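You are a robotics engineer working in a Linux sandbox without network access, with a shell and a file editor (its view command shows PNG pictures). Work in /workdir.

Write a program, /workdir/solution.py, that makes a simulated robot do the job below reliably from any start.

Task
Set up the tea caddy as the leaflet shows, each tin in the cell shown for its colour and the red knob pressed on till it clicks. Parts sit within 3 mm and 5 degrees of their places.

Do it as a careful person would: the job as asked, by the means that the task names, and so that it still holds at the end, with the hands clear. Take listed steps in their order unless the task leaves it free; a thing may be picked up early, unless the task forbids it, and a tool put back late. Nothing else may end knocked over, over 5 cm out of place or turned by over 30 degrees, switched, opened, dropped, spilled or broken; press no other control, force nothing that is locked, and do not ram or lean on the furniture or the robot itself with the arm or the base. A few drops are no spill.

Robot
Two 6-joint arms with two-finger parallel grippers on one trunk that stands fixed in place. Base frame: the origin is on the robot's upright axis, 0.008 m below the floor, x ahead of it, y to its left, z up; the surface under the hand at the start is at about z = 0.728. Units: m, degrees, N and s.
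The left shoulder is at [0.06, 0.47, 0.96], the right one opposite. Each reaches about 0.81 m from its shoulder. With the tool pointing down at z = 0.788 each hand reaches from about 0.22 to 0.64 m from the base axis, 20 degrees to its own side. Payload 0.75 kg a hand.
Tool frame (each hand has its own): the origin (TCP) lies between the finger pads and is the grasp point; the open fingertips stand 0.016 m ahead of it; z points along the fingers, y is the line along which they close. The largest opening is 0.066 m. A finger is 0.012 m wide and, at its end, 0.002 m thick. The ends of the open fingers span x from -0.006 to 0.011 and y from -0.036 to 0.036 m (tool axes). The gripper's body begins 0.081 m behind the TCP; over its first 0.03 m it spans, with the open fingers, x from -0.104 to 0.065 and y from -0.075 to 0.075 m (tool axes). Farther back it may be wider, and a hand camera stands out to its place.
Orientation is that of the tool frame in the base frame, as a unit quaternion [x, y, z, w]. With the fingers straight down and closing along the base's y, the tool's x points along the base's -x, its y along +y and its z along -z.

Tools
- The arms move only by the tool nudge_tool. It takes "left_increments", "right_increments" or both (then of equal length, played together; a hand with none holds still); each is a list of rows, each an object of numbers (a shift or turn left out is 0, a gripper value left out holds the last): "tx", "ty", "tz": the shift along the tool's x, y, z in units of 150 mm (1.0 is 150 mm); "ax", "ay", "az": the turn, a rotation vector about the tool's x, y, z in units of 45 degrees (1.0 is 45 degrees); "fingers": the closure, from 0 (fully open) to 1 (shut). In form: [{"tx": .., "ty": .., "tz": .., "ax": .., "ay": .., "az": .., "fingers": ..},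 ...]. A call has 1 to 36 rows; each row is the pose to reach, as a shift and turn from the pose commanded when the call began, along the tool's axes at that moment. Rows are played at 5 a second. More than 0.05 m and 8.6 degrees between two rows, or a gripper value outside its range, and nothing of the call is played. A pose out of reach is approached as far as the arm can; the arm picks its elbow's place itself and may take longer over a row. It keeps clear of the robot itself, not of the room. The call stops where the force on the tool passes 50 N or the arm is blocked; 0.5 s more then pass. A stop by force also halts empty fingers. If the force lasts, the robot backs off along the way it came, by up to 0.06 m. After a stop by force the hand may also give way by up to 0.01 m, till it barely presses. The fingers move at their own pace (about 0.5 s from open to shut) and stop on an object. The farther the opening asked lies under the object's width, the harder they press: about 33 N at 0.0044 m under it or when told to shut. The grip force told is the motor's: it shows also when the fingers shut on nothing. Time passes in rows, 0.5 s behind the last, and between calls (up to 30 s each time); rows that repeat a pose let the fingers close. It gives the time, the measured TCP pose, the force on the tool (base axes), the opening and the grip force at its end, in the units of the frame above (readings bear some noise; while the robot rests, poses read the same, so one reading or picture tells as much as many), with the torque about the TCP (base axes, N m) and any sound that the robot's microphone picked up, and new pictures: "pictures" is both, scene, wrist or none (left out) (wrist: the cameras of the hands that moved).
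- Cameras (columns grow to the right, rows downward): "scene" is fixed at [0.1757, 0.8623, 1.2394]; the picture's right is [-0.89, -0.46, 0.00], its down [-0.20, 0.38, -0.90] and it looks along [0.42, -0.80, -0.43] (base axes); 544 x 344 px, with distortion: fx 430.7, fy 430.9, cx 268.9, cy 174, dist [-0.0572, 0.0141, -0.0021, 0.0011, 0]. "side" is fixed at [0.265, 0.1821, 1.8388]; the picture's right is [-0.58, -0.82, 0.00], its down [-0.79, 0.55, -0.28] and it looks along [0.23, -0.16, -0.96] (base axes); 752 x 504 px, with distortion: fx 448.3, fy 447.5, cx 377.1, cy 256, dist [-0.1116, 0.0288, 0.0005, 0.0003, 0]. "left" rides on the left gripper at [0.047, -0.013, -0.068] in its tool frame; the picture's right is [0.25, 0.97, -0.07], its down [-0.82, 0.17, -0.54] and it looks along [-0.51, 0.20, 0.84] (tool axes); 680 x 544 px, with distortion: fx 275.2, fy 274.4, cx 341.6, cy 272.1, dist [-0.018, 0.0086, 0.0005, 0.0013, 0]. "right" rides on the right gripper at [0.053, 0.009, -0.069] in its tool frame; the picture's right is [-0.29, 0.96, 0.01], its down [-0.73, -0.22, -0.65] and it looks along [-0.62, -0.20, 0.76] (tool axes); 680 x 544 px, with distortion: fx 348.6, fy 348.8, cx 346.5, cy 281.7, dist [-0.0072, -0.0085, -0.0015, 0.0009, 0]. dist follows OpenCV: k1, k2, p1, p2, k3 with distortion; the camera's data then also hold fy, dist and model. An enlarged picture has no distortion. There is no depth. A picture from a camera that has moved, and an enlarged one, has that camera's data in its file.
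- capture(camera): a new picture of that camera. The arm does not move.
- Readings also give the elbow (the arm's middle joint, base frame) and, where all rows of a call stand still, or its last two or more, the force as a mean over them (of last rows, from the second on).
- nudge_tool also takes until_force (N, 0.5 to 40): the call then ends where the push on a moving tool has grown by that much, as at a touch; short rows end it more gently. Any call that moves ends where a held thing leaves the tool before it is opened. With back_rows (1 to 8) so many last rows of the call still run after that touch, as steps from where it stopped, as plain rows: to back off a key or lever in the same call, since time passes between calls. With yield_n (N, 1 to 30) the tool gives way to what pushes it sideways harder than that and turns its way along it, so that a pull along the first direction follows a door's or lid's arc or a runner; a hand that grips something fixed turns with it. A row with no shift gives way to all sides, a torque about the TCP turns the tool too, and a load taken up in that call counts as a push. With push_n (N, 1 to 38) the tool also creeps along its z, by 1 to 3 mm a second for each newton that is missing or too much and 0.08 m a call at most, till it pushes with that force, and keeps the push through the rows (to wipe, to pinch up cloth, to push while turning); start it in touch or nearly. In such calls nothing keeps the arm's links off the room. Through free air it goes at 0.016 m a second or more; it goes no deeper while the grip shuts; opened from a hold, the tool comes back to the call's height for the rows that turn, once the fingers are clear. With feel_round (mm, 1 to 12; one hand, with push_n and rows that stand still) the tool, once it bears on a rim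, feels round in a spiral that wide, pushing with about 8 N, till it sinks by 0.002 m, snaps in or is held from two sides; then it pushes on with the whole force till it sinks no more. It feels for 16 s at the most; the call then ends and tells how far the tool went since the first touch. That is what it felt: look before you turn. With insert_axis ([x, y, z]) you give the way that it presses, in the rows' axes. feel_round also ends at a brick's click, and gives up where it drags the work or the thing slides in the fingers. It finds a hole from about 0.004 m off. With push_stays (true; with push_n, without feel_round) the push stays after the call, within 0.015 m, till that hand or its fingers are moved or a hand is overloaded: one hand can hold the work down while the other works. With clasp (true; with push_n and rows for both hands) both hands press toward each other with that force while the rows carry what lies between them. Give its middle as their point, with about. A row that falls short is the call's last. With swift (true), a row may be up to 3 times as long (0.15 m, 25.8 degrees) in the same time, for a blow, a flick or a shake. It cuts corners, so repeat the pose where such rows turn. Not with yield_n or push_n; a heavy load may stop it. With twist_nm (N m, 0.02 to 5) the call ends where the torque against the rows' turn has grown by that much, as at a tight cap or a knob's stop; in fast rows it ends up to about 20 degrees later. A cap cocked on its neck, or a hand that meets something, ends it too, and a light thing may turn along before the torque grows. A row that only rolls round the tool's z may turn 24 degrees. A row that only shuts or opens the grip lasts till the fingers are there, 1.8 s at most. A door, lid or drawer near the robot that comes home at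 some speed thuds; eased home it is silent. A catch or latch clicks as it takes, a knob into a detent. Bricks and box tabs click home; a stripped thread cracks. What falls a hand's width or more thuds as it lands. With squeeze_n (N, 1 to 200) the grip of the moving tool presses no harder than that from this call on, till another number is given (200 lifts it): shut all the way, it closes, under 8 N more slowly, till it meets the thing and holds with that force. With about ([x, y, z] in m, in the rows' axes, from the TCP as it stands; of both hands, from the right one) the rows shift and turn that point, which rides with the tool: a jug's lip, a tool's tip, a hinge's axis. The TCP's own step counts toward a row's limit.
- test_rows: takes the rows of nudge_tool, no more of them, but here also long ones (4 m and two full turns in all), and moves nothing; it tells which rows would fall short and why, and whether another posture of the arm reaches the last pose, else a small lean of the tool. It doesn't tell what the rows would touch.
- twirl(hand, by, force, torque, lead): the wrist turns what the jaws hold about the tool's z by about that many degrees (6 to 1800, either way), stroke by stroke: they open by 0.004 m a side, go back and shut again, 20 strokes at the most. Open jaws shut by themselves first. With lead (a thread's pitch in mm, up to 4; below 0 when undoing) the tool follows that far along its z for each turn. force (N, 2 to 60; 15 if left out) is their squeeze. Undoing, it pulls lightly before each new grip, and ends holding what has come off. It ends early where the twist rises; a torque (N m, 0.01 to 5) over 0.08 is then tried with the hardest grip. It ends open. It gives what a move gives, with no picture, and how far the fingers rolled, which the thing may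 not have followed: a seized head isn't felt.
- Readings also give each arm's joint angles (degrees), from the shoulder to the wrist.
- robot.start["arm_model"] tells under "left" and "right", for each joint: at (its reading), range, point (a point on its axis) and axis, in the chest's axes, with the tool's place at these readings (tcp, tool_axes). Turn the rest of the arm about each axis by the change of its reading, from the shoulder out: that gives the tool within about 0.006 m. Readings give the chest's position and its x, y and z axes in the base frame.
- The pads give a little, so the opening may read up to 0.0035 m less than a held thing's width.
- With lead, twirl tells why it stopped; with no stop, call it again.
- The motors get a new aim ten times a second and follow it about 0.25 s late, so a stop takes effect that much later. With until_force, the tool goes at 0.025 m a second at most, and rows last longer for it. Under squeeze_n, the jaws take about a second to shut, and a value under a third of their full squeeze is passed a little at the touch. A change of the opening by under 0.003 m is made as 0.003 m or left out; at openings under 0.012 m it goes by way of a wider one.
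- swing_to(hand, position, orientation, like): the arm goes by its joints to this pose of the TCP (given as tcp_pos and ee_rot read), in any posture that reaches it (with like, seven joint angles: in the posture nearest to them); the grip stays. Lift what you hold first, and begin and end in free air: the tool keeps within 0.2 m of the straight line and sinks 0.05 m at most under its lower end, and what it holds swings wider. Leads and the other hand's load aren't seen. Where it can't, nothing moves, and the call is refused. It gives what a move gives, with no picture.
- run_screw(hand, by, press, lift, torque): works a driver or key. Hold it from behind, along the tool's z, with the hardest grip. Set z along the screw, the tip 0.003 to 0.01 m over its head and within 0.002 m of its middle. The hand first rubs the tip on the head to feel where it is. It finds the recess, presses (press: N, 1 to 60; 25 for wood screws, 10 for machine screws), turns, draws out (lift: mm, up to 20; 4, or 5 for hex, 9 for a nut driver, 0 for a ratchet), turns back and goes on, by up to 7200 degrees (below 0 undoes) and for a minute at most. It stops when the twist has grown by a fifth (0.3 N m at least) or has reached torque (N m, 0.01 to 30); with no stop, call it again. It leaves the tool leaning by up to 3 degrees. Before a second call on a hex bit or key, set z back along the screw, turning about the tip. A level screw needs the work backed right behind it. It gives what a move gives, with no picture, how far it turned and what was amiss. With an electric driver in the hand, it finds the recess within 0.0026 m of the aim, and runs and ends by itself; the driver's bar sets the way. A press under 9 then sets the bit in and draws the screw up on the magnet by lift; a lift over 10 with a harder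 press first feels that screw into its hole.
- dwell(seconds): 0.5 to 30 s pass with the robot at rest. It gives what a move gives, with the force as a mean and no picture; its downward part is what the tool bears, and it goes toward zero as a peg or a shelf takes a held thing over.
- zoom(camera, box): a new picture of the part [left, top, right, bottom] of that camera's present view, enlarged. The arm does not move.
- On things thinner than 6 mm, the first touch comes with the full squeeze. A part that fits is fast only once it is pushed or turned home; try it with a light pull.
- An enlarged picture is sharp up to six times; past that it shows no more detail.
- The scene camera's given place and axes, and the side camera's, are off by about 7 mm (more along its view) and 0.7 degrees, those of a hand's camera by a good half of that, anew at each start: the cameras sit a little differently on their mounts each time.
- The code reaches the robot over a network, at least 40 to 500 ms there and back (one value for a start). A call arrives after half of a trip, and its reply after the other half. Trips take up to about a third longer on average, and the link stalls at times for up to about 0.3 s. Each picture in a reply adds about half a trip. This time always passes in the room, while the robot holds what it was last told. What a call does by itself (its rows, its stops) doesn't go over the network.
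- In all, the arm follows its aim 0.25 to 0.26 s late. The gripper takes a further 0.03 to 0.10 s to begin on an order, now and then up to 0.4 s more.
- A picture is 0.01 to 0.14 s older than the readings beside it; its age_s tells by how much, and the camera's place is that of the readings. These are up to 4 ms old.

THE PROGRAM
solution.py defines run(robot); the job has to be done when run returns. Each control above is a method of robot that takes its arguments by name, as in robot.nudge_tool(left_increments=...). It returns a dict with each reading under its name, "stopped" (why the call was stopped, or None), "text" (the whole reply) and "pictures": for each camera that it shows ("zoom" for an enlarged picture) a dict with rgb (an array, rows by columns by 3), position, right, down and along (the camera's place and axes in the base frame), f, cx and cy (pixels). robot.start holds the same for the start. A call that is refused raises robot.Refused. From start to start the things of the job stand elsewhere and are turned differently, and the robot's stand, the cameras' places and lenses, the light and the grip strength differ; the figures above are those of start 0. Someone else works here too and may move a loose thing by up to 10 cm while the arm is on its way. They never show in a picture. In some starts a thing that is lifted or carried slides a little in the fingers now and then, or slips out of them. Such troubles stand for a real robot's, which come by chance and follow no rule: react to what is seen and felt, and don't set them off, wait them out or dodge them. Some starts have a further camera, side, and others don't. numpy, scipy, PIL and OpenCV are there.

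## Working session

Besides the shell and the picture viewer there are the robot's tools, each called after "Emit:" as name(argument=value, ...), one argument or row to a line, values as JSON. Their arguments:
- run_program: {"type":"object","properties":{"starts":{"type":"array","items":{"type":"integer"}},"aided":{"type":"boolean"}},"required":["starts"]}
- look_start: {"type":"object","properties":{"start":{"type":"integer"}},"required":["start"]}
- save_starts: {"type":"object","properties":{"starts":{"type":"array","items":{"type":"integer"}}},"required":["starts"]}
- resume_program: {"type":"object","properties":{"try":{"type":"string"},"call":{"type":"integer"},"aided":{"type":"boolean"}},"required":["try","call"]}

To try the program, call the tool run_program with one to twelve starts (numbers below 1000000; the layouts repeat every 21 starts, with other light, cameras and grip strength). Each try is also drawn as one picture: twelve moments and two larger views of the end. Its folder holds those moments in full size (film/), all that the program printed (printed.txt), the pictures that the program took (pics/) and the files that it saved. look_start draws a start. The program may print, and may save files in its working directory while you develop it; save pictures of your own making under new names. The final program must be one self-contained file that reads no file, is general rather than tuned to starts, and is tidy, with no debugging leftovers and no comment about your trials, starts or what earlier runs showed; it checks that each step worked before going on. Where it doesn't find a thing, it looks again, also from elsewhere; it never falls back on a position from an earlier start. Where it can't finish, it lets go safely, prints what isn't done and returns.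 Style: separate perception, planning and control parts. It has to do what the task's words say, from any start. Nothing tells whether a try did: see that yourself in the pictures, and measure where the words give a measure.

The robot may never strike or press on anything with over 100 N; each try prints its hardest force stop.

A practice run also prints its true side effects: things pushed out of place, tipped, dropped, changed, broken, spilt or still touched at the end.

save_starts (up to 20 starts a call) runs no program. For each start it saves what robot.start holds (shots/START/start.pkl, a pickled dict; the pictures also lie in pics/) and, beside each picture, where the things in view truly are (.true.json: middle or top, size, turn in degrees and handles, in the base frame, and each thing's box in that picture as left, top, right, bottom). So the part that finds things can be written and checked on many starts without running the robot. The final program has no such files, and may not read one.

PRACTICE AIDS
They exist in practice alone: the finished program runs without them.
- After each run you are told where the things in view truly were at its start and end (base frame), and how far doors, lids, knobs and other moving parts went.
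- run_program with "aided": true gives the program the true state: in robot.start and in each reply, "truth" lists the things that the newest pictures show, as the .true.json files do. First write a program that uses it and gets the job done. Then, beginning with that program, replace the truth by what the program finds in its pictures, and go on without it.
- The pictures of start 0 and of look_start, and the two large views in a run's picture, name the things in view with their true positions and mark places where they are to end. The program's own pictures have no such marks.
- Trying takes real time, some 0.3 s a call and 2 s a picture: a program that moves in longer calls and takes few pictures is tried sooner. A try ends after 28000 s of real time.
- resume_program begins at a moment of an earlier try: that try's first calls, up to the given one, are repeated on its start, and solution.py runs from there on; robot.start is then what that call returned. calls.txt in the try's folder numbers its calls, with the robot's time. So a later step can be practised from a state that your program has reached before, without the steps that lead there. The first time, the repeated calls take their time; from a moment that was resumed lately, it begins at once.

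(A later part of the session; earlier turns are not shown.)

```bash
cd /workdir && cat src/h_planning.py
```

```text
# =============================================================================
# Planning: grips, viewpoints and routes that keep clear of everything
# =============================================================================

POST_ROOM = 1.5 * MM


class Obstacles:
    def __init__(self, bodies, floor):
        self.bodies, self.floor = bodies, floor
        self.skins = [body.outside(body.shape.skin) for body in bodies]
        self.lo, self.hi = (np.reshape([f(skin, axis=0) for skin in self.skins], (-1, 3)) for f in (np.min, np.max))

    def gap(self, bodies, most):
        """The least distance between the bodies and the obstacles, counted up to `most`."""
        for body in bodies:
            skin = body.outside(body.shape.skin)
            lo, hi = skin.min(0) - most, skin.max(0) + most
            most = min(most, skin[:, 2].min() - self.floor)
            for k in np.flatnonzero(np.all((self.lo < hi) & (self.hi > lo), axis=1)):
                mine = skin[np.all((skin > self.lo[k] - most) & (skin < self.hi[k] + most), axis=1)]
                theirs = self.skins[k][np.all((self.skins[k] > lo) & (self.skins[k] < hi), axis=1)]
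                most = min(self.bodies[k].distance(mine).min(initial=most), body.distance(theirs).min(initial=most))
                if most < -2 * MM:
                    return float(most)
        return float(most)

    def scraped_by(self, palm):
        """Whether the gripper's body would rub on a post, and so wedge the caddy between itself and its load."""
        return Obstacles([b for b in self.bodies if b.shape is CADDY], 0).gap([palm], 2 * POST_ROOM) < POST_ROOM


def pinch(point, azimuth, lean):
    """The tool's pose when it pinches a point from above, leaning along the azimuth."""
    R = turn(Z * azimuth * DEG) @ turn(Y * (180 - lean) * DEG)
    return pose(R, point - R @ PINCH)


def spun(T, count=24):
    return [T @ pose(turn(Z * 2 * np.pi * k / count)) for k in range(count)]


class Station:
    """Where a part is taken or left: its equally good poses, the hand's way out, and the fingers' opening."""

    def __init__(self, poses, way_out, width, ignore=(), crowd=()):
        self.poses, self.way_out, self.width, self.ignore, self.crowd = poses, way_out, width, ignore, crowd


class Planner:
    def __init__(self, world, arms):
        self.world, self.arms = world, arms
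        self.variety, self.dice = 0, np.random.default_rng(0)

    def whim(self):
        """A random extra cost, so that a choice that has failed repeatedly isn't made again."""
        return self.variety * self.dice.random()

    def obstacles(self, arm=None, ignore=(), crowd=()):
        """All things but those in this arm's hand."""
        bodies = [b for b in self.world.known if b not in ignore and not (arm and b.rides_on(arm.tool))]
        return Obstacles([*bodies, *crowd, self.world.trunk], self.world.table)

    def other_arm(self, arm):
        return Obstacles([body for other in self.arms if other is not arm for body in other.bodies], 0)

    @staticmethod
    def ghost(arm, T, width=None):
        return Limb(arm.chain, arm.chain.readings_for(T), arm.width if width is None else width)

    def _best_stand(self, arm, grip, station, obstacles, bound):
        """The cheapest of a station's poses for this grip, if one costs less than the bound."""
        options, most = [], 1 + 0.06 * self.variety
        for T in station.poses:
            strain = arm.chain.strain(T @ grip)
            if strain <= most:
                strain = max(strain, arm.chain.strain(shift(station.way_out) @ T @ grip))
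            if strain <= most:
                options.append((0.5 * strain ** 2 + 0.03 * abs(arm.chain.solve(T @ grip)[5])
                                + 0.3 * (1 + (T @ grip)[2, 2]), T))
        best = None
        for cost, T in sorted(options, key=lambda option: option[0]):
            if cost >= bound:
                break
            gap = 10 * MM
            for share in (0, 0.4, 1):
                hand = self.ghost(arm, shift(share * station.way_out) @ T @ grip, station.width)
                gap = obstacles.gap(hand.outer, gap)
                total = cost + ((10 * MM - gap) / (6 * MM)) ** 3 if gap > -2 * MM else np.inf
                if total >= bound or gap < POST_ROOM and obstacles.scraped_by(hand.tool):
                    break
            else:
                bound, best = total, T
        return bound, best

    def choose(self, arm, part, grips, stations, bound=20.0):
        """The best of the (cost, grip) pairs: its whole cost, the grip and the part's pose at each station."""
        obstacles, best = [self.obstacles(None, (part, *station.ignore), station.crowd) for station in stations], None
        for others in obstacles:
            others.floor = np.clip(part.bottom, others.floor - 5 * MM, others.floor)   # the table's height at the part
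        for cost, grip in sorted(((cost + self.whim(), grip) for cost, grip in grips), key=lambda option: option[0]):
            poses = []
            while cost < bound and len(poses) < len(stations):
                more, T = self._best_stand(arm, grip, stations[len(poses)], obstacles[len(poses)], bound - cost)
                cost = np.inf if T is None else cost + more
                poses.append(T)
            if cost < bound:
                bound, best = cost, (cost, grip, poses)
        return best

    def _waypoints(self, chain, corners):
        """Joint readings, a row apart, along straight lines in joint space."""
        path = [corners[0]]
        for a, b in zip(corners, corners[1:]):
            poses = [chain.forward(q) for q in np.linspace(a, b, 7)]
            steps = np.array([difference(A, B) for A, B in zip(poses, poses[1:])])
            rows = max(6 * np.linalg.norm(steps[:, :3], axis=1).max() / 0.03,
                       6 * np.linalg.norm(steps[:, 3:], axis=1).max() / (6.5 * DEG), np.abs(b - a).max() / (8 * DEG))
            path += list(np.linspace(a, b, int(np.ceil(rows - 0.01)) + 1)[1:])
        return path

    def route(self, arm, goal, width=None):
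        """A path to the goal: straight if that is free, else raised and drawn in toward the shoulder."""
        chain, obstacles, other = arm.chain, self.obstacles(arm), self.other_arm(arm)
        ghost = Limb(chain, arm.q, max(arm.width, width or 0))
        load = [b.copy_at(b.local, ghost.tool) for b in self.world.known if b.parent is arm.tool]

        def gap(q):
            ghost.q = q
            ghost.place()
            return obstacles.gap(load + ghost.outer, other.gap(load + ghost.outer, 50 * MM) / 2)

        def lifted(q, rise, draw):
            T = shift(rise * Z) @ chain.forward(q)
            w = chain.wrist(T)
            out = min(max(norm(w[:2]) - draw, min(norm(w[:2]), 0.3)), np.sqrt(max(REACH ** 2 - w[2] ** 2, 0.04)))
            q = chain.solve(shift((out / norm(w[:2]) - 1) * w * (1, 1, 0)) @ T)
            return np.clip(q, chain.limits[:, 0] + 4 * DEG, chain.limits[:, 1] - 4 * DEG)

        start, end, floor = arm.q, chain.readings_for(goal), self.world.floor
        rising = bool(self.world.missing) and min(arm.tool.p[2], goal[2, 3]) < floor + 40 * MM
        obstacles.floor = self.world.table if rising else floor
        ends = [(chain.forward(q)[:3, 3], gap(q) - 2 * MM) for q in (start, end)]
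        if ends[1][1] < -3 * MM:
            return None
        top = max(p[2] for p, _ in ends)
        legs = [(start, ends[0][0], 0.4), (start, ends[0][0], 1), (end, ends[1][0], 1), (end, ends[1][0], 0.4)]
        ways = [[lifted(q, share * max(top + rise - p[2], 0), draw * (share == 1)) for q, p, share in legs]
                for draw in (0, 0.12) for rise in (-0.12, -0.06, 0, 0.04, 0.08, 0.13, 0.2) if top + rise > floor]
        best, most, least = None, -np.inf, min(5 * MM, *(g for _, g in ends))
        for corners in ways if rising else [[], *ways]:
            path, spare = self._waypoints(chain, [start, *corners, end]), 0
            for q in path[1:-1]:
                found = gap(q)
                need = min(22 * MM, *(g + 0.15 * norm(ghost.tool.p - p) for p, g in ends))
                spare = min(spare, found - need)
                if spare <= most or found < least:
                    break
            else:
                best, most = path[1:] or path, spare
                if spare == 0:
                    break
        return best

    def ways_apart(self, arm):
        """Short straight moves through free room that widen the gap between the arms, the best first."""
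        obstacles, other, options = self.obstacles(arm), self.other_arm(arm), []
        room, gap = obstacles.gap(arm.outer, 10 * MM) - MM, other.gap(arm.outer, 50 * MM)
        for way in itertools.product((-1, 0, 1), (-1, 0, 1), (0.2, 1)):
            goal = shift(50 * MM * unit(np.array(way))) @ arm.tool.T
            ghosts = [self.ghost(arm, between(arm.tool.T, goal, share)).outer for share in (0.3, 1)]
            gain = sum(other.gap(ghost, 0.1) - gap for ghost in ghosts)
            if (gap < 45 * MM and gain > 0 and arm.chain.strain(goal) < 1
                    and obstacles.gap(sum(ghosts, []), 10 * MM) > room):
                options.append((gain, goal[:3, 3] - arm.tool.p))
        return [way for _, way in sorted(options, key=lambda option: -option[0])]

    @staticmethod
    def gaze(chain, eye, target, roll):
        """The tool's pose with its camera at eye and the target just beyond the fingertips in the picture."""
        sight, wanted = unit(PINCH + 11 * MM * X - chain.mount[:3, 3]), unit(np.subtract(target, eye))
        out = np.subtract(eye, chain.shoulder)
        R = turn(Z * (np.arctan2(out[1], out[0]) + roll * DEG)) @ turn(Y * np.pi)
        R = turn(unit(np.cross(R @ sight, wanted)) * np.arccos(np.clip(R @ sight @ wanted, -1, 1))) @ R
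        return pose(R, eye - R @ chain.mount[:3, 3])

    def viewpoints(self, arm, points, distance, elevation, crowd=(), ignore=(), along=None):
        """Tool poses from which this arm sees the points, the best first.

        crowd: bodies that will be near. along: a line along which to look, if that can be done.
        """
        chain, target = arm.chain, points.mean(0)
        things = [b for b in [*self.world.known, self.world.trunk, *crowd]
                  if b not in ignore and not b.rides_on(arm.tool)]
        obstacles, options = Obstacles(things, self.world.floor), []
        for azimuth, rise, far in itertools.product(range(0, 360, 20), (-12, 0, 12, 24), (1, 1.25, 1.6)):
            eye = target + far * distance * turn(Z * azimuth * DEG) @ turn(-Y * (elevation + rise) * DEG) @ X
            if norm(eye - chain.shoulder) > REACH + 0.12:
                continue
            cost = (4 * np.mean(first_hits(eye, points, things)[0] < 1)
                    + abs(rise) / 24 + 2 * (far - 1) + 2 * self.whim())
            if along is not None:
                cost += 6 * max(0.65 - abs(unit(eye - target) @ along), 0)
            for roll in range(-120, 121, 40):
                T = self.gaze(chain, eye, target, roll)
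                if chain.strain(T) < 0.7:
                    options.append((cost + 0.25 * np.abs(chain.solve(T) - arm.q).max(), T))
        for _, T in sorted(options, key=lambda option: option[0]):
            if obstacles.gap(self.ghost(arm, T, OPENING).outer, 40 * MM) > 35 * MM:
                yield T


# Camera places (left arm; mirrored for the right), points looked at, the hand's roll and opening.
SURVEY = [((0.36, 0.42, 1.20), (0.50, 0.38), 0, 66), ((0.48, 0.34, 1.20), (0.62, 0.28), 70, 66),
          ((0.46, 0.24, 1.12), (0.60, 0.02), -50, 48), ((0.39, 0.14, 1.10), (0.62, 0.00), 30, 66),
          ((0.32, 0.08, 1.08), (0.62, 0.00), 80, 30), ((0.27, 0.22, 1.21), (0.48, 0.04), -10, 66),
          ((0.30, 0.30, 1.08), (0.62, 0.02), 0, 48), ((0.28, 0.42, 1.20), (0.28, 0.20), -70, 66),
          ((0.28, 0.42, 1.12), (0.17, 0.20), -35, 66)]


def work_place(planner, caddy):
    """A pose of the caddy in which both hands can work on it from above, and for which little has to be cleared."""
    world, small, places = planner.world, planner.world.small, []
    rest = planner.obstacles(ignore=[*world.group(caddy), *small, world.rod, *(arm.held for arm in planner.arms)])
    rest.floor, rod = 0, Obstacles([world.rod] * (world.rod.parent is None), 0)
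    for x, y, yaw in itertools.product(np.arange(0.265, 0.34, 0.01), np.arange(-0.02, 0.07, 0.02), (-100, -90, -80)):
        ghost = caddy.copy_at(pose(turn(Z * yaw * DEG), (x, y, world.table)))
        gap = rest.gap([ghost], 50 * MM)
        near = [b for b in small if ghost.distance(b.outside(b.shape.skin)).min() < 20 * MM]
        if gap > 8 * MM:
            gap = rod.gap([ghost], gap)
            places.append((((50 * MM - gap) / (20 * MM)) ** 2 + 20 * (gap < 8 * MM) + len(near)
                           + ((y - 0.02) / 0.04) ** 2 + ((x - 0.29) / 0.04) ** 2 + abs(yaw + 90) / 20, ghost.T))
    return min(places, key=lambda place: place[0], default=(0, caddy.T))[1]


def plan_carry(planner, caddy, goal, room):
    """The caddy's poses on a way over all things, and each hand's grip; None if a hand can't manage."""
    obstacles = planner.obstacles(ignore=planner.world.group(caddy))

    def height(T):
        clear = (h for h in np.arange(20, 130, 5) * MM
                 if obstacles.gap([caddy.copy_at(shift(h * Z) @ T)], room + MM) > room)
        return next(clear, 130 * MM)

    flat = [between(caddy.T, goal, share) for share in np.linspace(0, 1, 12)]
    heights, grips = list(map(height, flat[1:-1])), {}
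    way = [shift(max(heights[max(k - 3, 0):k + 2]) * Z) @ T for k, T in enumerate(flat)]
    for arm in planner.arms:
        bound = 20.0
        for cost, grip in post_grips(caddy, -arm.chain.side):
            thickness = (POST if abs(grip[0, 1]) > 0.5 else 43.8) * MM * caddy.scale
            ends = [Station([T], -55 * MM * (T @ grip)[:3, 2], min(thickness + 24 * MM, OPENING))
                    for T in (caddy.T, goal)]
            joints = np.array([arm.chain.solve(T @ grip) for T in way])
            if np.abs(np.diff(joints, axis=0)).max() < 25 * DEG:
                plan = planner.choose(arm, caddy, [(cost, grip)],
                                      ends + [Station([T], 0 * Z, thickness) for T in way[::2]], bound)
                if plan:
                    bound, grips[arm] = plan[0], (grip, ends[0], thickness)
    return (way, grips) if len(grips) == 2 else None


def plan_drawing(planner, body, awkwardness):
    """A one-handed slide through free room to where the body's awkwardness (m) is least; None if none lessens it."""
    obstacles = planner.obstacles(ignore=planner.world.group(body))
    obstacles.floor, options, steps = 0, [], np.arange(-0.12, 0.13, 0.02)
    brink, now = min(0.22, body.outside(body.shape.vertices)[:, 0].min() - MM), awkwardness(body)
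    along = unit(min(body.T[:3, 0], body.T[:3, 2], key=lambda axis: abs(axis[2])) * (1, 1, 0))
    for ahead, aside, yaw in itertools.product(steps, steps, (-20, -10, 0, 10, 20)):
< truncated lines 273-332 >
...= 0.7 if part.shape is LONG else -0.2
    return [(cost + (lean / 30) ** 2 + max(preference * np.sign(x * np.cos(azimuth * DEG)), 0),
             pinch(np.array([x * MM, 0, top - depth * MM]), azimuth, lean))
            for aside, depth, cost in places for x in sorted({-aside, aside})
            for azimuth in (0, 180) for lean in (*range(-56, 57, 8), -4, 4)]


def end_grips(tin, short):
    """Grips near either end of a lying tin; they stop so far (m) short of its axis, which gains reach but not hold."""
    top = TIN_HEIGHT * MM * tin.scale
    return [(abs(lean - 90) / 90, pose(turn(Z * roll * DEG)) @ pinch(height * Z - side * short * X, 0, side * lean))
            for height, leans in ((top - 18 * MM, (55, 70, 85, 100)), (18 * MM, (80, 95, 110, 125)))
            for lean, side, roll in itertools.product(leans, (-1, 1), (0, 5, 10))]


def bottom_grips(plate):
    return [(cost + 1, plate.flipped(pose()) @ grip) for cost, grip in grips_on(plate)]


def edge_grips(plate, farthest=56):
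    """Grips across the height of a divider that lies flat on either face, up to so many mm from its middle."""
    places = [x for x in (24, 42, 56, 90, 120) if x <= min(farthest, plate.shape.vertices[:, 0].max() / MM)]
    return [(x / 40 + (lean / 30) ** 2,
             pose(turn(face * X * np.pi / 2), (plate.shape.centre + end * x * MM * X) * plate.scale)
             @ pinch(np.zeros(3), azimuth, lean))
            for x, end, face, azimuth, lean in itertools.product(places, (-1, 1), (-1, 1), (0, 180), range(-48, 49, 8))]


def grasp_pose(part, grip):
    """The tool's pose for this grip. A plate in a slot is taken upright however it seems to lean, or it would wedge."""
    T, normal = part.T @ grip, part.T[:3, 1]
    lean, slotted = np.arcsin(np.clip(normal[2], -1, 1)), part.parent and part.parent.shape in (RACK, CADDY)
    if part.shape in (SHORT, LONG, CARD) and abs(lean) < (20 if slotted else 6) * DEG:
        T[:3, :3] = turn(-lean * unit(np.cross(normal, Z))) @ T[:3, :3]
    return T


def thickness_of(part, grip=pose()):
    """What lies between the pads, with the tool at this pose in the part's frame."""
    plate = DIVIDER_HEIGHT if abs(grip[2, 1]) > 0.7 else PLATE
    size = {TIN: 2 * TIN_RADIUS, KNOB: 2 * KNOB_RADIUS, ROD: 2 * ROD_RADIUS, RACK: 12, CADDY: 10}.get(part.shape, plate)
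    return size * MM * part.scale


def twins(part, T):
    """The poses in which a part looks the same as at T."""
    return spun(T, 24 if isinstance(part.shape, Turned) else 1 if part.shape is CARD else 2)


def source_of(part, ignore=()):
    rise, room = {LONG: (85, 8), TIN: (45, 22), KNOB: (45, 24), ROD: (45, 20)}.get(part.shape, (40, 8))
    if part.parent is not None and part.parent.shape is CADDY:
        rise, room = 65, 8
    return Station(twins(part, part.T), rise * MM * Z, min(thickness_of(part) + room * MM, OPENING), ignore)


class Move:
    """A planned pick and place."""

    def __init__(self, arm, part, stations, plan):
        self.arm, self.part, self.source, self.target = arm, part, stations[0], stations[-1]
        self.cost, self.grip, self.poses = plan


def needed(move, part):
    """The move, where the work can't go on without one."""
    if not move:
        raise Trouble(f"no grip for the {part.name}")
    return move


def plan_move(planner, arm, part, target, bound=20.0, grips=None):
    """A move of the part to the target; a part that is in the hand keeps its grip."""
    if arm.held is part:
        stations, grips = [target], [(0, inverse(part.local))]
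    else:
        stations, grips = [source_of(part), target], grips or grips_on(part)
    plan = planner.choose(arm, part, grips, stations, bound)
    return plan and Move(arm, part, stations, plan)


def plan_lift(planner, plate):
    """The best grip by which a fallen plate can be lifted, with nothing else between the fingers, if there is one."""
    best, by_faces = None, grips_on(plate) + bottom_grips(plate)
    ways = [(by_faces, T) for T in spun(plate.T, 2)] + [(edge_grips(plate), plate.T)] * (plate.shape is not CARD)
    for arm, (grips, T) in itertools.product(planner.arms, ways):
        stations = [Station([T], 50 * MM * Z, min(thickness_of(plate, grips[0][1]) + room * MM, OPENING))
                    for room in (14, 4)]
        plan = planner.choose(arm, plate, grips, stations, best.cost if best else 24)
        best = Move(arm, plate, stations, plan) if plan else best
    return best


def plan_exchange(planner, giver, taker, grips, *onward):
    """The taker's move with the giver's plate, from a pose in the air between the arms to any onward stations."""
    plate, edge, best = giver.held, -np.sign(grips[0][1][2, 2]), None
    obstacles = planner.obstacles(ignore=[plate])
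    for rise, yaw, roll in itertools.product((0.2, 0.27), range(0, 360, 30), (-45, 45, -65, 65, -25, 25, -85, 85)):
        T = (pose(turn(Z * yaw * DEG) @ turn(X * roll * DEG), (0.45, 0, planner.world.table + rise))
             @ shift(-plate.shape.centre))
        if giver.chain.strain(T @ inverse(plate.local)) < 0.8:
            offering = planner.ghost(giver, T @ inverse(plate.local), min(giver.width + 16 * MM, OPENING))
            if obstacles.gap([plate.copy_at(T), *offering.outer], 25 * MM) > 20 * MM:
                stations = [Station([T], 45 * MM * edge * T[:3, 2], 24 * MM, crowd=offering.bodies), *onward]
                plan = planner.choose(taker, plate, grips, stations, best.cost if best else 20)
                best = Move(taker, plate, stations, plan) if plan else best
    return best


def free_spots(planner, part, arms, avoid=()):
    """Places on the table that these arms reach and that leave room round the part, the best first."""
    world = planner.world
    grid = np.array([(x, y, world.table + 15 * MM)
                     for x in np.arange(0.3, 0.63, 0.02) for y in np.arange(-0.5, 0.5, 0.02)])
    others = [b for b in [*world.known, *avoid] if b is not part and b.parent is None]
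    room = np.min([np.linalg.norm((grid[:, None] - b.outside(b.shape.skin))[..., :2], axis=2).min(1)
                   for b in others], axis=0)
    reach = np.max([np.linalg.norm((grid - arm.chain.shoulder)[:, :2], axis=1) for arm in arms], axis=0)
    cost = (np.maximum(0.1 - room, 0) / 0.03) ** 2 + (np.maximum(np.abs(reach - 0.46) - 0.08, 0) / 0.05) ** 2
    cost += np.linalg.norm(grid - part.middle, axis=1) + 100 * (room < 0.045)
    while cost.min() < 100:
        spot = grid[np.argmin(cost)]
        yield shift((*spot[:2], world.table))
        cost += 100 * (np.linalg.norm(grid - spot, axis=1) < 0.05)


def plan_laying(planner, arm, avoid=()):
    """The tool's pose in which its load, as it is held now, touches the table and nothing else."""
    part, obstacles = arm.held, planner.obstacles(arm, crowd=avoid)
    obstacles.floor -= 6 * MM
    for spot in free_spots(planner, part, [arm], avoid):
        way = shift(spot[:3, 3] - (*part.middle[:2], part.bottom))
        goal = way @ arm.tool.T
        if (arm.chain.strain(goal) < 1
                and obstacles.gap([part.copy_at(way @ part.T), *planner.ghost(arm, goal).outer], 6 * MM) > 5 * MM):
            return goal
    return None


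def parking_moves(planner, arm, part, arms, avoid=(), count=6, grips=None):
    """Moves that stand the part on a free spot; failing that, a fallen part is laid there, its top toward the arm."""
    width = min(thickness_of(part) + 20 * MM, OPENING)
    laid = shift(thickness_of(part) / 2 * Z) @ LYING @ shift(-part.shape.centre * part.scale)
    for turns in [()] if part.upright else [(), (-30, 0, 30), (-90, -60, 60, 90), (-150, -120, 120, 150, 180)]:
        for spot in itertools.islice(free_spots(planner, part, arms, avoid), count):
            toward = np.arctan2(*(arm.chain.shoulder - spot[:3, 3])[1::-1])
            poses = [T for yaw in turns for T in spun(spot @ pose(turn(Z * (toward + yaw * DEG))) @ laid)]
            move = plan_move(planner, arm, part, Station(poses or spun(spot), 45 * MM * Z, width),
                             9 if part.upright else 12, grips)
            if move:
                yield move


def plan_handover(planner, giver, taker, part, target):
    """The giver's move to the spot from which the taker can best bring the part to the target."""
    def cost(move):
        stand = part.T, part.parent
        part.put(move.poses[-1])
        onward = plan_move(planner, taker, part, target, 10)
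        part.put(*stand)
        return move.cost + 2 * onward.cost if onward else np.inf

    return min(parking_moves(planner, giver, part, planner.arms, count=14), key=cost, default=None)


def plan_access(planner, arm, part, users, avoid=()):
    """A move, by this hand or else the other, that parks the part or one of the loose things that are in the way."""
    def direct(hand, grips):
        return parking_moves(planner, hand, part, {hand, *users}, avoid, grips=grips)

    def clearing(hand, grips):
        toward = unit((hand.chain.shoulder - part.p) * (1, 1, 0))
        lane = [part.copy_at(shift(part.p + far * toward)) for far in (0, 0.06, 0.12, 0.18)]
        if not hand.held and planner.choose(hand, part, grips, [source_of(part, small)]):
            for other in sorted(small, key=lambda b: norm(b.p - lane[1].p) + 0.1 * planner.whim())[:3]:
                yield from parking_moves(planner, hand, other, [hand], [*avoid, *lane])

    small = [b for b in planner.world.small if b is not part]
    hands = [arm, *(other for other in planner.arms if other is not arm and not (other.held or arm.held))]
    choices = [grips_on(part)]
    if part.shape is TIN and not part.upright and not arm.held:
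        choices += [end_grips(part, short * MM) for short in (0, 4, 8)]
    for grips, way, hand in itertools.product(choices, (direct, clearing), hands):
        move = next(way(hand, grips), None)
        if move:
            return move
    raise Trouble(f"the hands can't get at the {part.name}")


def sliding_grips(body):
    """Grips on a flat divider's edges, the rod, a rail of the rack, or a wall or post of the caddy."""
    if body.shape in (SHORT, LONG):
        return edge_grips(body, np.inf)
    if body.shape is ROD:
        holds = [((0, 0, z), Z) for z in range(40, 310, 22)]
    elif body.shape is RACK:
        holds = [((x, y, 16), Y) for x in (-35, 35) for y in (-60, -20, 20, 60)]
    else:
        holds = [((x, y, RIM - 14), X) for x in (-97, -32, 32, 97)
                 for y in (5 - WIDTH, WIDTH - 5) if y < 0 or abs(x) > 70]
        holds += [((end * (LENGTH + POST / 2), 0, 108), Y) for end in (-1, 1)]
    holds = [(body.at(*point), np.arctan2(*(body.T[:3, :3] @ along)[1::-1]) / DEG) for point, along in holds]
    return [((lean / 35) ** 2 + norm((point - body.middle)[:2]) / 0.04,
             inverse(body.T) @ pinch(point, azimuth + half, lean))
            for point, azimuth in holds for half in (0, 180) for lean in range(-64, 65, 8)]


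def plan_slide(planner, arms, body, goal):
    """The best move by which one of the hands can slide the body to the goal, if there is one."""
    grips = sliding_grips(body)
    width = np.clip(thickness_of(body, grips[0][1]) + 14 * MM, 30 * MM, OPENING)
    stations = [Station([body.T], 45 * MM * Z, width), Station([goal], 45 * MM * Z, width, planner.world.group(body))]
    moves = [Move(arm, body, stations, plan) for arm in arms
             for plan in [planner.choose(arm, body, grips, stations)] if plan]
    return min(moves, key=lambda move: move.cost, default=None)


def plan_rack_near(planner, arm, plate, target):
    """The shortest slide of the rack after which the hand can take this plate, if there is one."""
    rack, stand = planner.world.rack, planner.world.rack.T
    for far in np.arange(0.02, 0.15, 0.01):
        goal = shift(far * unit((arm.chain.shoulder - plate.p) * (1, 1, 0))) @ stand
        rack.put(goal)
        move = plan_move(planner, arm, plate, target, 8)
        easy = move and arm.chain.strain(shift(move.source.way_out) @ move.poses[0] @ move.grip) < 0.8
        rack.put(stand)
        slide = easy and plan_slide(planner, [arm], rack, goal)
        if slide:
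            return slide
    return None


def rod_seat(caddy, out=0.0):
    """The rod's pose in the caddy when it is drawn out by so many nominal mm."""
    return pose(turn(-Y * np.pi / 2), np.array([LENGTH + POST + ROD_HEAD + out, 0, HOLE]) * MM * caddy.scale)


def plan_threading(planner, caddy, rod, bound):
    """The right hand's move through the first post, if still needed, and the left hand's through the second."""
    left, right = planner.arms

    def grips(z, sign):
        return [(((lean - 22) / 15) ** 2, pinch(z * MM * rod.scale * Z, 0, side * (90 + sign * lean)))
                for side in (-1, 1) for lean in range(8, 44, 7)]

    def out(distance):
        return distance * MM * caddy.scale * caddy.T[:3, 0]

    width = thickness_of(rod) + 20 * MM
    for hold in [rod.inside(apply(right.tool.T, PINCH))[2] / MM] if right.held else (122, 140, 105, 158):
        halfway = hold - ROD_HEAD + 28
        target = Station(spun(caddy.T @ rod_seat(caddy, halfway)), out(ROD_LENGTH + 10 - halfway), width)
        through = not right.held and (planner.world.rod_to_go or np.inf) < halfway + 40
        first = None if through else plan_move(planner, right, rod, target, bound, grips(hold, 1))
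        if first or through:
            crowd = planner.ghost(right, first.poses[-1] @ first.grip, width).bodies if first else []
            stations = [Station(spun(caddy.T @ rod_seat(caddy)), out(halfway), width, crowd=crowd)]
            plan = planner.choose(left, rod, grips(ROD_LENGTH - 68, -1), stations)
            if plan:
                return first, Move(left, rod, stations, plan)
    return None


def plan_rod_home(planner, caddy, rod):
    """The left hand's move that takes the rod home along its axis, without spinning it."""
    home = caddy.T @ rod_seat(caddy)
    home = home @ pose(turn(Z * yaw_of(inverse(home) @ rod.T)))
    return Move(planner.arms[0], rod, [Station([home], 0 * Z, thickness_of(rod) + 20 * MM)],
                (0, inverse(rod.local), [home]))


def pressing_room():
    """A pressing hand's aim lies nearer to the trunk than the hand, and the robot keeps that aim off its trunk."""
    return [Body("trunk", TRUNK, "grey", shift(35 * MM * X))]


def plan_touch(planner, arm, part, z, facing):
    """How the fingertips get onto the end face of a round part that lies at z and faces up or down its axis."""
    point = (z * part.scale + facing * 2.2) * MM * Z
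    grips = [((lean / 20) ** 2, pinch(point, 0, 90 - 90 * facing + lean)) for lean in range(-40, 41, 10)]
    stations = [Station(spun(part.T), facing * 35 * MM * part.T[:3, 2], 8 * MM, crowd=pressing_room())]
    plan = planner.choose(arm, part, grips, stations)
    if plan is None:
        raise Trouble(f"the {arm.name} hand can't press on the {part.name}")
    return Move(arm, part, stations, plan)
```

```bash
cd /workdir && sed -n 270,336p src/h_planning.py; cat dev/t135.py; cat dev/t125.py
```

```text
    brink, now = min(0.22, body.outside(body.shape.vertices)[:, 0].min() - MM), awkwardness(body)
    along = unit(min(body.T[:3, 0], body.T[:3, 2], key=lambda axis: abs(axis[2])) * (1, 1, 0))
    for ahead, aside, yaw in itertools.product(steps, steps, (-20, -10, 0, 10, 20)):
        way = ahead * along + aside * np.cross(Z, along)
        ghost = body.copy_at(pose(turn(Z * yaw * DEG), body.middle + way) @ shift(-body.middle) @ body.T)
        cost = awkwardness(ghost) + 0.1 * norm(way) + abs(yaw) * MM
        if cost < now - MM and ghost.outside(body.shape.vertices)[:, 0].min() > brink and over_table(ghost.middle):
            options.append((cost, ghost.T))
    room = min(obstacles.gap([body], 12 * MM) - 2 * MM, 10 * MM)
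    for _, goal in (sorted(options, key=lambda option: option[0])
                    if plan_slide(planner, planner.arms, body, body.T) else ()):
        if obstacles.gap([body.copy_at(between(body.T, goal, share)) for share in (1, 0.75, 0.5, 0.25)],
                         12 * MM) > room:
            move = plan_slide(planner, planner.arms, body, goal)
            if move:
                return move
    return None


def plan_drawing_near(planner, caddy):
    """A slide after which both hands reach the caddy's posts better."""
    return plan_drawing(planner, caddy, lambda ghost: max(
        norm(ghost.at(-arm.chain.side * LENGTH, 0, HOLE) - arm.chain.shoulder) for arm in planner.arms))


def plan_drawing_away(planner, caddy, part):
    """A slide of the caddy that leaves room for the fingers round a part that has fallen beside it."""
    return plan_drawing(planner, caddy, lambda ghost: max(0.09 - ghost.distance(part.middle[None])[0], 0))


def plan_drawing_clear(planner, arm, part):
    """A slide that brings the middle of a fallen rod or divider out into the open, within this hand's reach."""
    others = np.vstack(planner.obstacles(ignore=[part]).skins)[:, :2]

    def awkwardness(ghost):
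        room = np.linalg.norm(others - ghost.middle[:2], axis=1).min()
        return 2 * max(0.1 - room, 0) + max(abs(norm(ghost.middle - arm.chain.shoulder) - 0.5) - 0.1, 0)

    return plan_drawing(planner, part, awkwardness)


def post_grips(caddy, end):
    x = end * (LENGTH + POST / 2) * MM * caddy.scale
    return [((lean / 35) ** 2 + 0.3 * (azimuth % 180 == 0),
             pinch(np.array([x, 0, 118 * MM * caddy.scale]), azimuth, lean))
            for azimuth in (0, 90, 180, 270) for lean in range(-70, 71, 7)]


def grips_on(part):
    """The ways to hold a part, as pairs of a cost and the tool's pose in the part's frame."""
    top = part.shape.vertices[:, 2].max() * part.scale
    if part.shape in (TIN, KNOB):
        depth = (18 if part.shape is TIN else 11) * MM
        if part.upright:
            outermost = [(6.5, pinch((top - 0.7 * depth) * Z - np.sign(lean) * thickness_of(part) / 6 * X, 0, lean))
                         for lean in (-91, -84, -70, -63, 63, 70, 84, 91)]
            return [((lean / 35) ** 2, pinch((top - depth) * Z, 0, lean)) for lean in range(-84, 85, 7)] + outermost
        return [(abs(lean) / 90, pinch(np.interp(abs(lean), (70, 110), (top - depth, depth)) * Z, 0, lean))
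                for lean in range(-175, 180, 10)]
    places = {SHORT: [(19, 14, 0.5), (30, 14, 0.75), (40, 14, 1), (44, 11, 1.3)], CARD: [(0, 14, 0), (25, 14, 0.6)],
              LONG: [(19, 14, 0.5), (30, 14, 0.75), (19, 9, 1.2), (85, 14, 6)]}[part.shape]
    # The camera is best over a plate's longer part, but on the long divider that puts the motor close to a post.
    preference = 0.7 if part.shape is LONG else -0.2
    return [(cost + (lean / 30) ** 2 + max(preference * np.sign(x * np.cos(azimuth * DEG)), 0),
             pinch(np.array([x * MM, 0, top - depth * MM]), azimuth, lean))
            for aside, depth, cost in places for x in sorted({-aside, aside})
            for azimuth in (0, 180) for lean in (*range(-56, 57, 8), -4, 4)]
from t134 import *
J=first('064_start410'); w=J.world; P=J.planner; R=J.right; C=R.chain; tin=w.tins['purple']; w.caddy.put(shift((.274,.016,w.table))@pose(turn(-Z*np.pi/2))); w.tins['orange'].lost=True
top=TIN_HEIGHT*MM*tin.scale; u=unit(np.array([.728,-.092,0])-C.shoulder*(1,1,0)); print(C.shoulder,w.table,tin.scale)
def at(r): tin.put(shift(C.shoulder*(1,1,0)+r*u+w.table*Z))
if __name__=='__main__':
  for r in np.arange(.735,.78,.005):
    at(r); out=[]
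    for P.variety in (0,3):
        try: m=plan_access(P,R,tin,[R]); out.append('%s %.1f'%(m.part.name,m.cost))
        except Trouble: out.append('-')
    print('%.0f'%(r/MM),out)
  for depth in (18,12.6,9,6):
    row=[]
    for most in (1,1.18,1.25):
        best=(0,)
        for lean in range(45,95,2):
            for az in (0,5,10,15,20):
                g=pose(turn(Z*(np.arctan2(u[1],u[0])+az*DEG)))
                for sg in (1,-1):
                    lo,hi=.6,.85
                    for _ in range(10):
                        r=(lo+hi)/2; at(r); A=tin.T@g@pinch((top-depth*MM)*Z,0 if sg>0 else 180,sg*lean); q=C.solve(A)-C.offsets
                        if norm(C.wrist(A))<REACH+(most-1)*.03 and q[1]<(67+12*(most-1))*DEG: lo=r
                        else: hi=r
                    at(lo); A=tin.T@g@pinch((top-depth*MM)*Z,0 if sg>0 else 180,sg*lean)
                    if max(C.strain(A),C.strain(shift(.045*Z)@A))<most+.005: best=max(best,(round(lo/MM,1),lean*sg,az))
        row.append(best)
    print(depth,row)
from t121 import *
from t123 import load
def show(n,P,R,tin):
    for P.variety in (0,1,2,3):
        t=time.time()
        try: m=plan_access(P,R,tin,[R]); print(n,'var',P.variety,m.part.name,'cost %.1f'%m.cost,v(apply(m.grip,PINCH)/MM),'up' if m.poses[-1][2,2]>.9 else 'laid','%.1fs'%(time.time()-t)); break
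        except Trouble: print(n,'var',P.variety,'none','%.1fs'%(time.time()-t))
for d,az in((0,105),(0,120),(.01,105),(-.034,120),(.1,105)):
    lay(.695+.864*d,-.10+.504*d,az); show(f'442 {d} {az}',P,R,tin)
for run,c,p,rv in(('069_start18','yellow',(724,-235.7,738.3),(59.4,75.4,-59.1)),('069_start19','orange',(747.5,-173.8,745.4),(-95.9,47.4,95.7))):
    J=load(run); t=J.world.tins[c]; t.put(pose(turn(np.array(rv)*DEG),np.array(p)*MM)); show(run,J.planner,J.right,t)
```

```bash
cd /workdir && sed -n 1,300p src/k_job.py
```

```text
# =============================================================================
# The job
# =============================================================================

ATTEMPTS = 10
FAULTS = (Trouble, ValueError, LookupError, cv2.error)   # a degenerate picture or fit counts as trouble too


class Job(Skills):
    def __init__(self, robot):
        super().__init__(robot)
        self.shots, self.surveyed, self.order, self.bench, self.rack_home = [], False, None, None, None

    # ---- getting to know the scene ----

    def survey(self):
        """Look over the table with both hands; each further survey adds pictures from other places."""
        world, again = self.world, len(self.shots) // (2 * len(SURVEY))
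        aside = 0.05 * bool(again) * turn(Z * 2.1 * again) @ X
        for arm in self.arms:
            self.rig.reset_aim(arm)
        for arm in sorted(self.arms, key=lambda a: -a.tool.p[2]):
            self.retire(arm)
        for arm in self.arms:
            for eye, target, roll, width in SURVEY:
                self.look_from(arm, eye + aside / 2, target + 2 * aside[:2], roll, width * MM)
                self.shots.append(self.eyes.shot(arm))
            self.retire(arm)
        shots = self.shots[-4 * len(SURVEY):]
        if world.caddy.lost and not self.surveyed:
            for arm in self.arms:
                calibrate_mount(arm.chain, [shot for shot in shots if shot.limb.chain is arm.chain])
            calibrate_arms([arm.chain for arm in self.arms], shots, world)
        for arm in self.arms:
            arm.place()
        views = [shot.view for shot in shots]
        self.order = self.order or read_leaflet(views, world)
        find_lost(Search(views, world), world, FAINTLY if again else FAIRLY)
        if world.missing or not self.order:
            raise Trouble(f"the {world.missing[0].name if world.missing else 'leaflet'} isn't found")
        self.shots, self.surveyed = [], True

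    # ---- keeping the caddy within reach ----

    def lay_rod_aside(self, body, room):
        """Lay the rod elsewhere if it leaves the body less than so much room."""
        rod = self.world.rod
        if rod.parent is None and body.distance(rod.outside(ROD.skin)).min() < room:
            lift = partial(plan_slide, self.planner, body=rod, goal=shift(45 * MM * Z) @ rod.T)
            self.pick(needed(lift([self.right]) or lift([self.left]), rod))
            self.lay_down(self.holder_of(rod), [body])

    def clear_bench(self):
        """Put the rod, the tins and the knob aside where they would be too close to the caddy."""
        ghost, parked = self.world.caddy.copy_at(self.bench), []
        self.lay_rod_aside(ghost, 6 * MM)
        for _ in range(8):
            near = [b for b in self.world.small
                    if b not in parked and ghost.distance(b.outside(b.shape.skin)).min() < 35 * MM]
            if not near:
                return
            arm = self.hand_for(near[0])
            if arm.held:
                self.lay_down(arm, [ghost])
            move = plan_access(self.planner, arm, near[0], [arm], [ghost])
            self.park(move)
            parked.append(move.part)
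        raise Trouble("there is no room for the caddy")

    def users_of(self, part):
        """The hands that have to reach a parked part."""
        return list({self.hand_for(part), self.left}) if part is self.world.knob else [self.hand_for(part)]

    def bring_caddy(self):
        """Both hands have to reach all of the caddy from above; bring it near, and back if it gets moved."""
        def on_bench():
            return (self.bench is not None
                    and np.all(np.abs(difference(self.bench, caddy.T)) < spreads((20, 20, 6), (3, 3, 9))))

        caddy = self.world.caddy
        for _ in range(4):
            if not on_bench():
                self.bench = work_place(self.planner, caddy)
            if on_bench():
                return
            self.clear_bench()
            free = [arm for arm in self.arms if not arm.held]
            plans = (plan_carry(self.planner, caddy, self.bench, room * MM) for room in (36, 25, 14) if len(free) == 2)
            plan = next(filter(None, plans), None)
            if plan:
                self.carry(caddy, *plan)
                continue
            far = len(free) == 2 and norm(caddy.p - self.bench[:3, 3]) > 0.13
            move = plan_drawing_near(self.planner, caddy) if far else plan_slide(self.planner, free, caddy, self.bench)
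            if move is None:
                return   # the work is tried where the caddy stands
            self.stand_back(self.rig.other(move.arm))
            self.slide(move)

    # ---- dividers, card and tins ----

    def align(self, arm, focus, optional=()):
        """Measure where the held part and the caddy are, with both cameras."""
        self.check_hold(arm)
        views = self.eyes.views(arm) + self.eyes.views(self.rig.other(arm), focus)
        self.track_held(arm, views, {self.world.caddy: PUSHED}, optional)

    def post_watcher(self, move, focus):
        """Aim the other hand's camera at the focus points, clear of the move and across the moving camera's view."""
        hand = self.planner.ghost(move.arm, move.poses[-1] @ move.grip, move.target.width)
        if not self.watch(self.rig.other(move.arm), focus, crowd=move.arm.bodies + hand.bodies, ignore=[move.part],
                          along=hand.tool.T[:3, 1]):
            raise Trouble(f"no place from which to watch the {move.part.name}")

    def leave_seated(self, move, seat, spread):
        """Let go, back off and return how far the part sits from its seat, in the seat's axes."""
        arm, part, caddy = move.arm, move.part, self.world.caddy
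        self.check_hold(arm)
        self.let_go(arm, move.target.width, caddy)
        part.local = seat
        self.move_by(arm, 45 * MM * Z)
        views = self.eyes.views(arm) + self.eyes.views(self.rig.other(arm), part.outside(part.shape.vertices))
        self.eyes.track(views, {caddy: PUSHED, part: spread}, least=0.3)
        return difference(seat, part.local)

    def hold_above(self, arm, goal, foot, focus):
        """Hold a plate just above its grooves. If it had stuck in them and brings the caddy along, leave both down."""
        before, caddy = arm.tool.T, self.world.caddy
        self.rig.settle(arm, goal, 2.5 * MM, foot)
        try:
            self.align(arm, focus)
        except Unseen as trouble:
            wedged = trouble.body is caddy and goal[2, 3] - before[2, 3] > 17 * MM
            if wedged and self.rig.feed(arm, before, -Z, force=2.0) < 4 * MM:
                self.rig.relax(arm)
                self.let_go(arm, arm.width + 8 * MM, caddy)
            raise

    def insert(self, arm, seat, depth, foot, focus):
        """Guide the held plate's foot into grooves whose mouths lie `depth` above its seat."""
        plate, caddy, rig = arm.held, self.world.caddy, self.rig

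        def goal(rise):
            return caddy.T @ shift(rise * Z) @ seat @ inverse(plate.local)

        self.align(arm, focus)
        for slack in np.linspace(3, 5, 4) * MM:
            self.hold_above(arm, goal(depth + 7 * MM), apply(plate.local, foot), focus)
            rig.settle(arm, goal(depth + 2.5 * MM), 1.1 * MM, apply(plate.local, foot))
            if rig.feed(arm, goal(-0.5 * MM), -Z, plate.local[:3, 3]) < slack:
                rig.relax(arm)
                self.align(arm, focus, [plate])
                if rig.feed(arm, goal(slack - MM), -Z, plate.local[:3, 3]) < slack:
                    return
        raise Trouble(f"the {plate.name} doesn't go in")

    def plan_plate(self, plate, target):
        """A move for a divider or the card; if need be, the rack is drawn near or the plate changes hands."""
        if self.holder_of(plate) and self.planner.variety > 1:
            self.pass_on(plate, target)
        arm, rack = self.hand_for(plate), self.world.rack
        move = plan_move(self.planner, arm, plate, target, 10)
        drawing = (not move and plate.parent is rack and plate.upright
                   and plan_rack_near(self.planner, arm, plate, target))
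        if drawing:
            self.rack_home = rack.T if self.rack_home is None else self.rack_home
            self.slide(drawing)
        for _ in range(4):
            move = move or plan_move(self.planner, self.hand_for(plate), plate, target)
            if move:
                return move
            self.pass_on(plate, target)
        raise Trouble(f"no grip for the {plate.name}")

    def pass_on(self, plate, target):
        """The other hand takes a fallen or badly held plate: so that it can slot it in, or else by its bottom edge."""
        if not self.holder_of(plate):
            self.pick(needed(plan_lift(self.planner, plate), plate))
        giver = self.holder_of(plate)
        exchange = partial(plan_exchange, self.planner, giver, self.rig.other(giver))
        move = exchange(grips_on(plate), target) or exchange(bottom_grips(plate))
        if move is None:
            raise Trouble(f"the hands can't pass the {plate.name}")
        self.travel(giver, move.poses[0] @ inverse(plate.local))
        self.check_hold(giver)
        self.track_held(giver, self.eyes.views(giver), {})
        self.take_over(move.arm, move.grip, move.source)

    def free_plate(self, plate):
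        """Take up a divider that lies hemmed in, after drawing it into the open or moving the caddy or the rod away."""
        for _ in range(3):
            drawing = (plan_drawing_clear(self.planner, self.hand_for(plate), plate)
                       or plan_drawing_away(self.planner, self.world.caddy, plate))
            if drawing:
                self.slide(drawing)
            else:
                self.lay_rod_aside(plate, 40 * MM)
            move = plan_lift(self.planner, plate)
            if move:
                break
        self.pick(needed(move, plate))

    def slot_in(self, plate, seat):
        """Lower a divider or the card into its grooves."""
        caddy = self.world.caddy
        foot = np.outer((-1, 0, 1), X) * plate.shape.vertices[:, 0].max() * plate.scale

        def seated():
            return plate.parent is caddy and plate.upright and any(
                np.abs(apply(plate.local, foot) - apply(T, foot)).max() < 2.8 * MM for T in spun(seat, 2))

        if seated():
            return
        depth = RIM * MM * caddy.scale - seat[2, 3]
        hover = ((POST_TOP if plate.shape is LONG else RIM) * caddy.scale + 12) * MM
        move = self.plan_plate(plate, Station(twins(plate, caddy.T @ seat), hover * Z, thickness_of(plate) + 8 * MM))
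        seat = inverse(caddy.T) @ move.poses[-1]
        focus = apply(move.poses[-1], np.vstack([foot + (depth + rise * MM) * Z for rise in (3, 25)]))
        self.fetch(move)
        self.post_watcher(move, focus)
        self.insert(move.arm, seat, depth, foot, focus)
        if apply(twist(self.leave_seated(move, seat, SEATED)), foot)[:, 2].max() > 2.5 * MM:
            raise Trouble(f"the {plate.name} isn't down")

    def return_rack(self):
        rack = self.world.rack
        if self.rack_home is not None and norm(rack.p - self.rack_home[:3, 3]) > 25 * MM:
            self.slide(needed(plan_slide(self.planner, [self.left], rack, self.rack_home), rack))

    def plan_small(self, arm, part, target):
        """A move for a tin or the knob; things are first stood elsewhere if that gives a better grip."""
        for bound in (20,) * 4 if part.parent else (4, 8, 12, 20, 20):
            move = plan_move(self.planner, arm, part, target, bound)
            if move:
                return move
            giver = self.hand_for(part)
            self.park(giver is not arm and plan_handover(self.planner, giver, arm, part, target)
                      or plan_access(self.planner, giver, part, self.users_of(part)))
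        raise Trouble(f"no grip for the {part.name}")

    def off_middle(self, tin, cell):
        return norm(tin.local[:3, 3] - cell[:3, 3]) if tin.parent is self.world.caddy and tin.upright else np.inf

    def stand_in(self, tin, cell):
        """Stand a tin in its cell, and take it up again while it stands too far from the middle."""
        for within in (1.3, 1.5, 1.7, 1.9, 2.2):
            if self.off_middle(tin, cell) > within * MM:
                self.lower_tin(tin, cell)
        if self.off_middle(tin, cell) > 2.6 * MM:
            raise Trouble(f"the {tin.name} stands off the middle of its cell")

    def lower_tin(self, tin, cell):
        arm, caddy, rig = self.hand_for(tin), self.world.caddy, self.rig
        inside = self.off_middle(tin, cell) < 15 * MM
        target = Station(spun(caddy.T @ cell), (TIN_HEIGHT * tin.scale + 20) * MM * Z, thickness_of(tin) + 8 * MM)
        move = self.plan_small(arm, tin, target)
        seat = inverse(caddy.T) @ move.poses[-1]
        focus = apply(move.poses[-1], corners((-18, -18, 55), (18, 18, TIN_HEIGHT)) * MM * tin.scale)

        def goal(rise):
            return shift(rise * Z) @ caddy.T @ seat @ inverse(tin.local)

        (self.pick if inside else self.fetch)(move)
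        self.post_watcher(move, focus)
        if not inside:
            self.align(arm, focus)
            for rise in (target.way_out[2] - 5 * MM, RIM * MM):
                rig.settle(arm, goal(rise), 2.5 * MM, tin.local[:3, 3])
        rig.settle(arm, goal(7 * MM), 2.5 * MM, tin.local[:3, 3])
        self.align(arm, focus, [tin])
        for within in np.geomspace(0.8, 2, 9) * MM:
            rig.follow({arm: arm.line(goal(2 * MM))})
            if norm(difference(shift(2 * MM * Z) @ caddy.T @ seat, tin.T)[:3] * (1, 1, 0.5)) < within:
                break
        self.leave_seated(move, seat, IN_CELL)

    def check_tins(self, limits):
        """Measure all the tins, since later work may have shifted one; each round has its limit (mm)."""
        caddy, tins = self.world.caddy, [self.world.tins[colour] for colour in self.order]
        cells = dict(zip(tins, self.world.seats(TIN)))
        for tin in sorted(tins, key=lambda tin: not self.holder_of(tin)):
            if self.off_middle(tin, cells[tin]) > 15 * MM:
                self.stand_in(tin, cells[tin])
        for limit in limits:
            lids = np.array([tin.at(0, 0, TIN_HEIGHT + 2) for tin in tins])
            for arm in self.arms:
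                self.watch(arm, lids, 0.26, 50, self.rig.other(arm).bodies)
            self.eyes.track(self.eyes.views(self.left, lids) + self.eyes.views(self.right, lids),
                            {caddy: PUSHED, **dict.fromkeys(tins, 0.5 * IN_CELL)}, tins)
            shifted = [tin for tin in tins if self.off_middle(tin, cells[tin]) > limit * MM]
            for tin in shifted:
                self.stand_in(tin, cells[tin])
            if not shifted:
                return

    # ---- the handle ----

    def lead_through(self, move, face):
```

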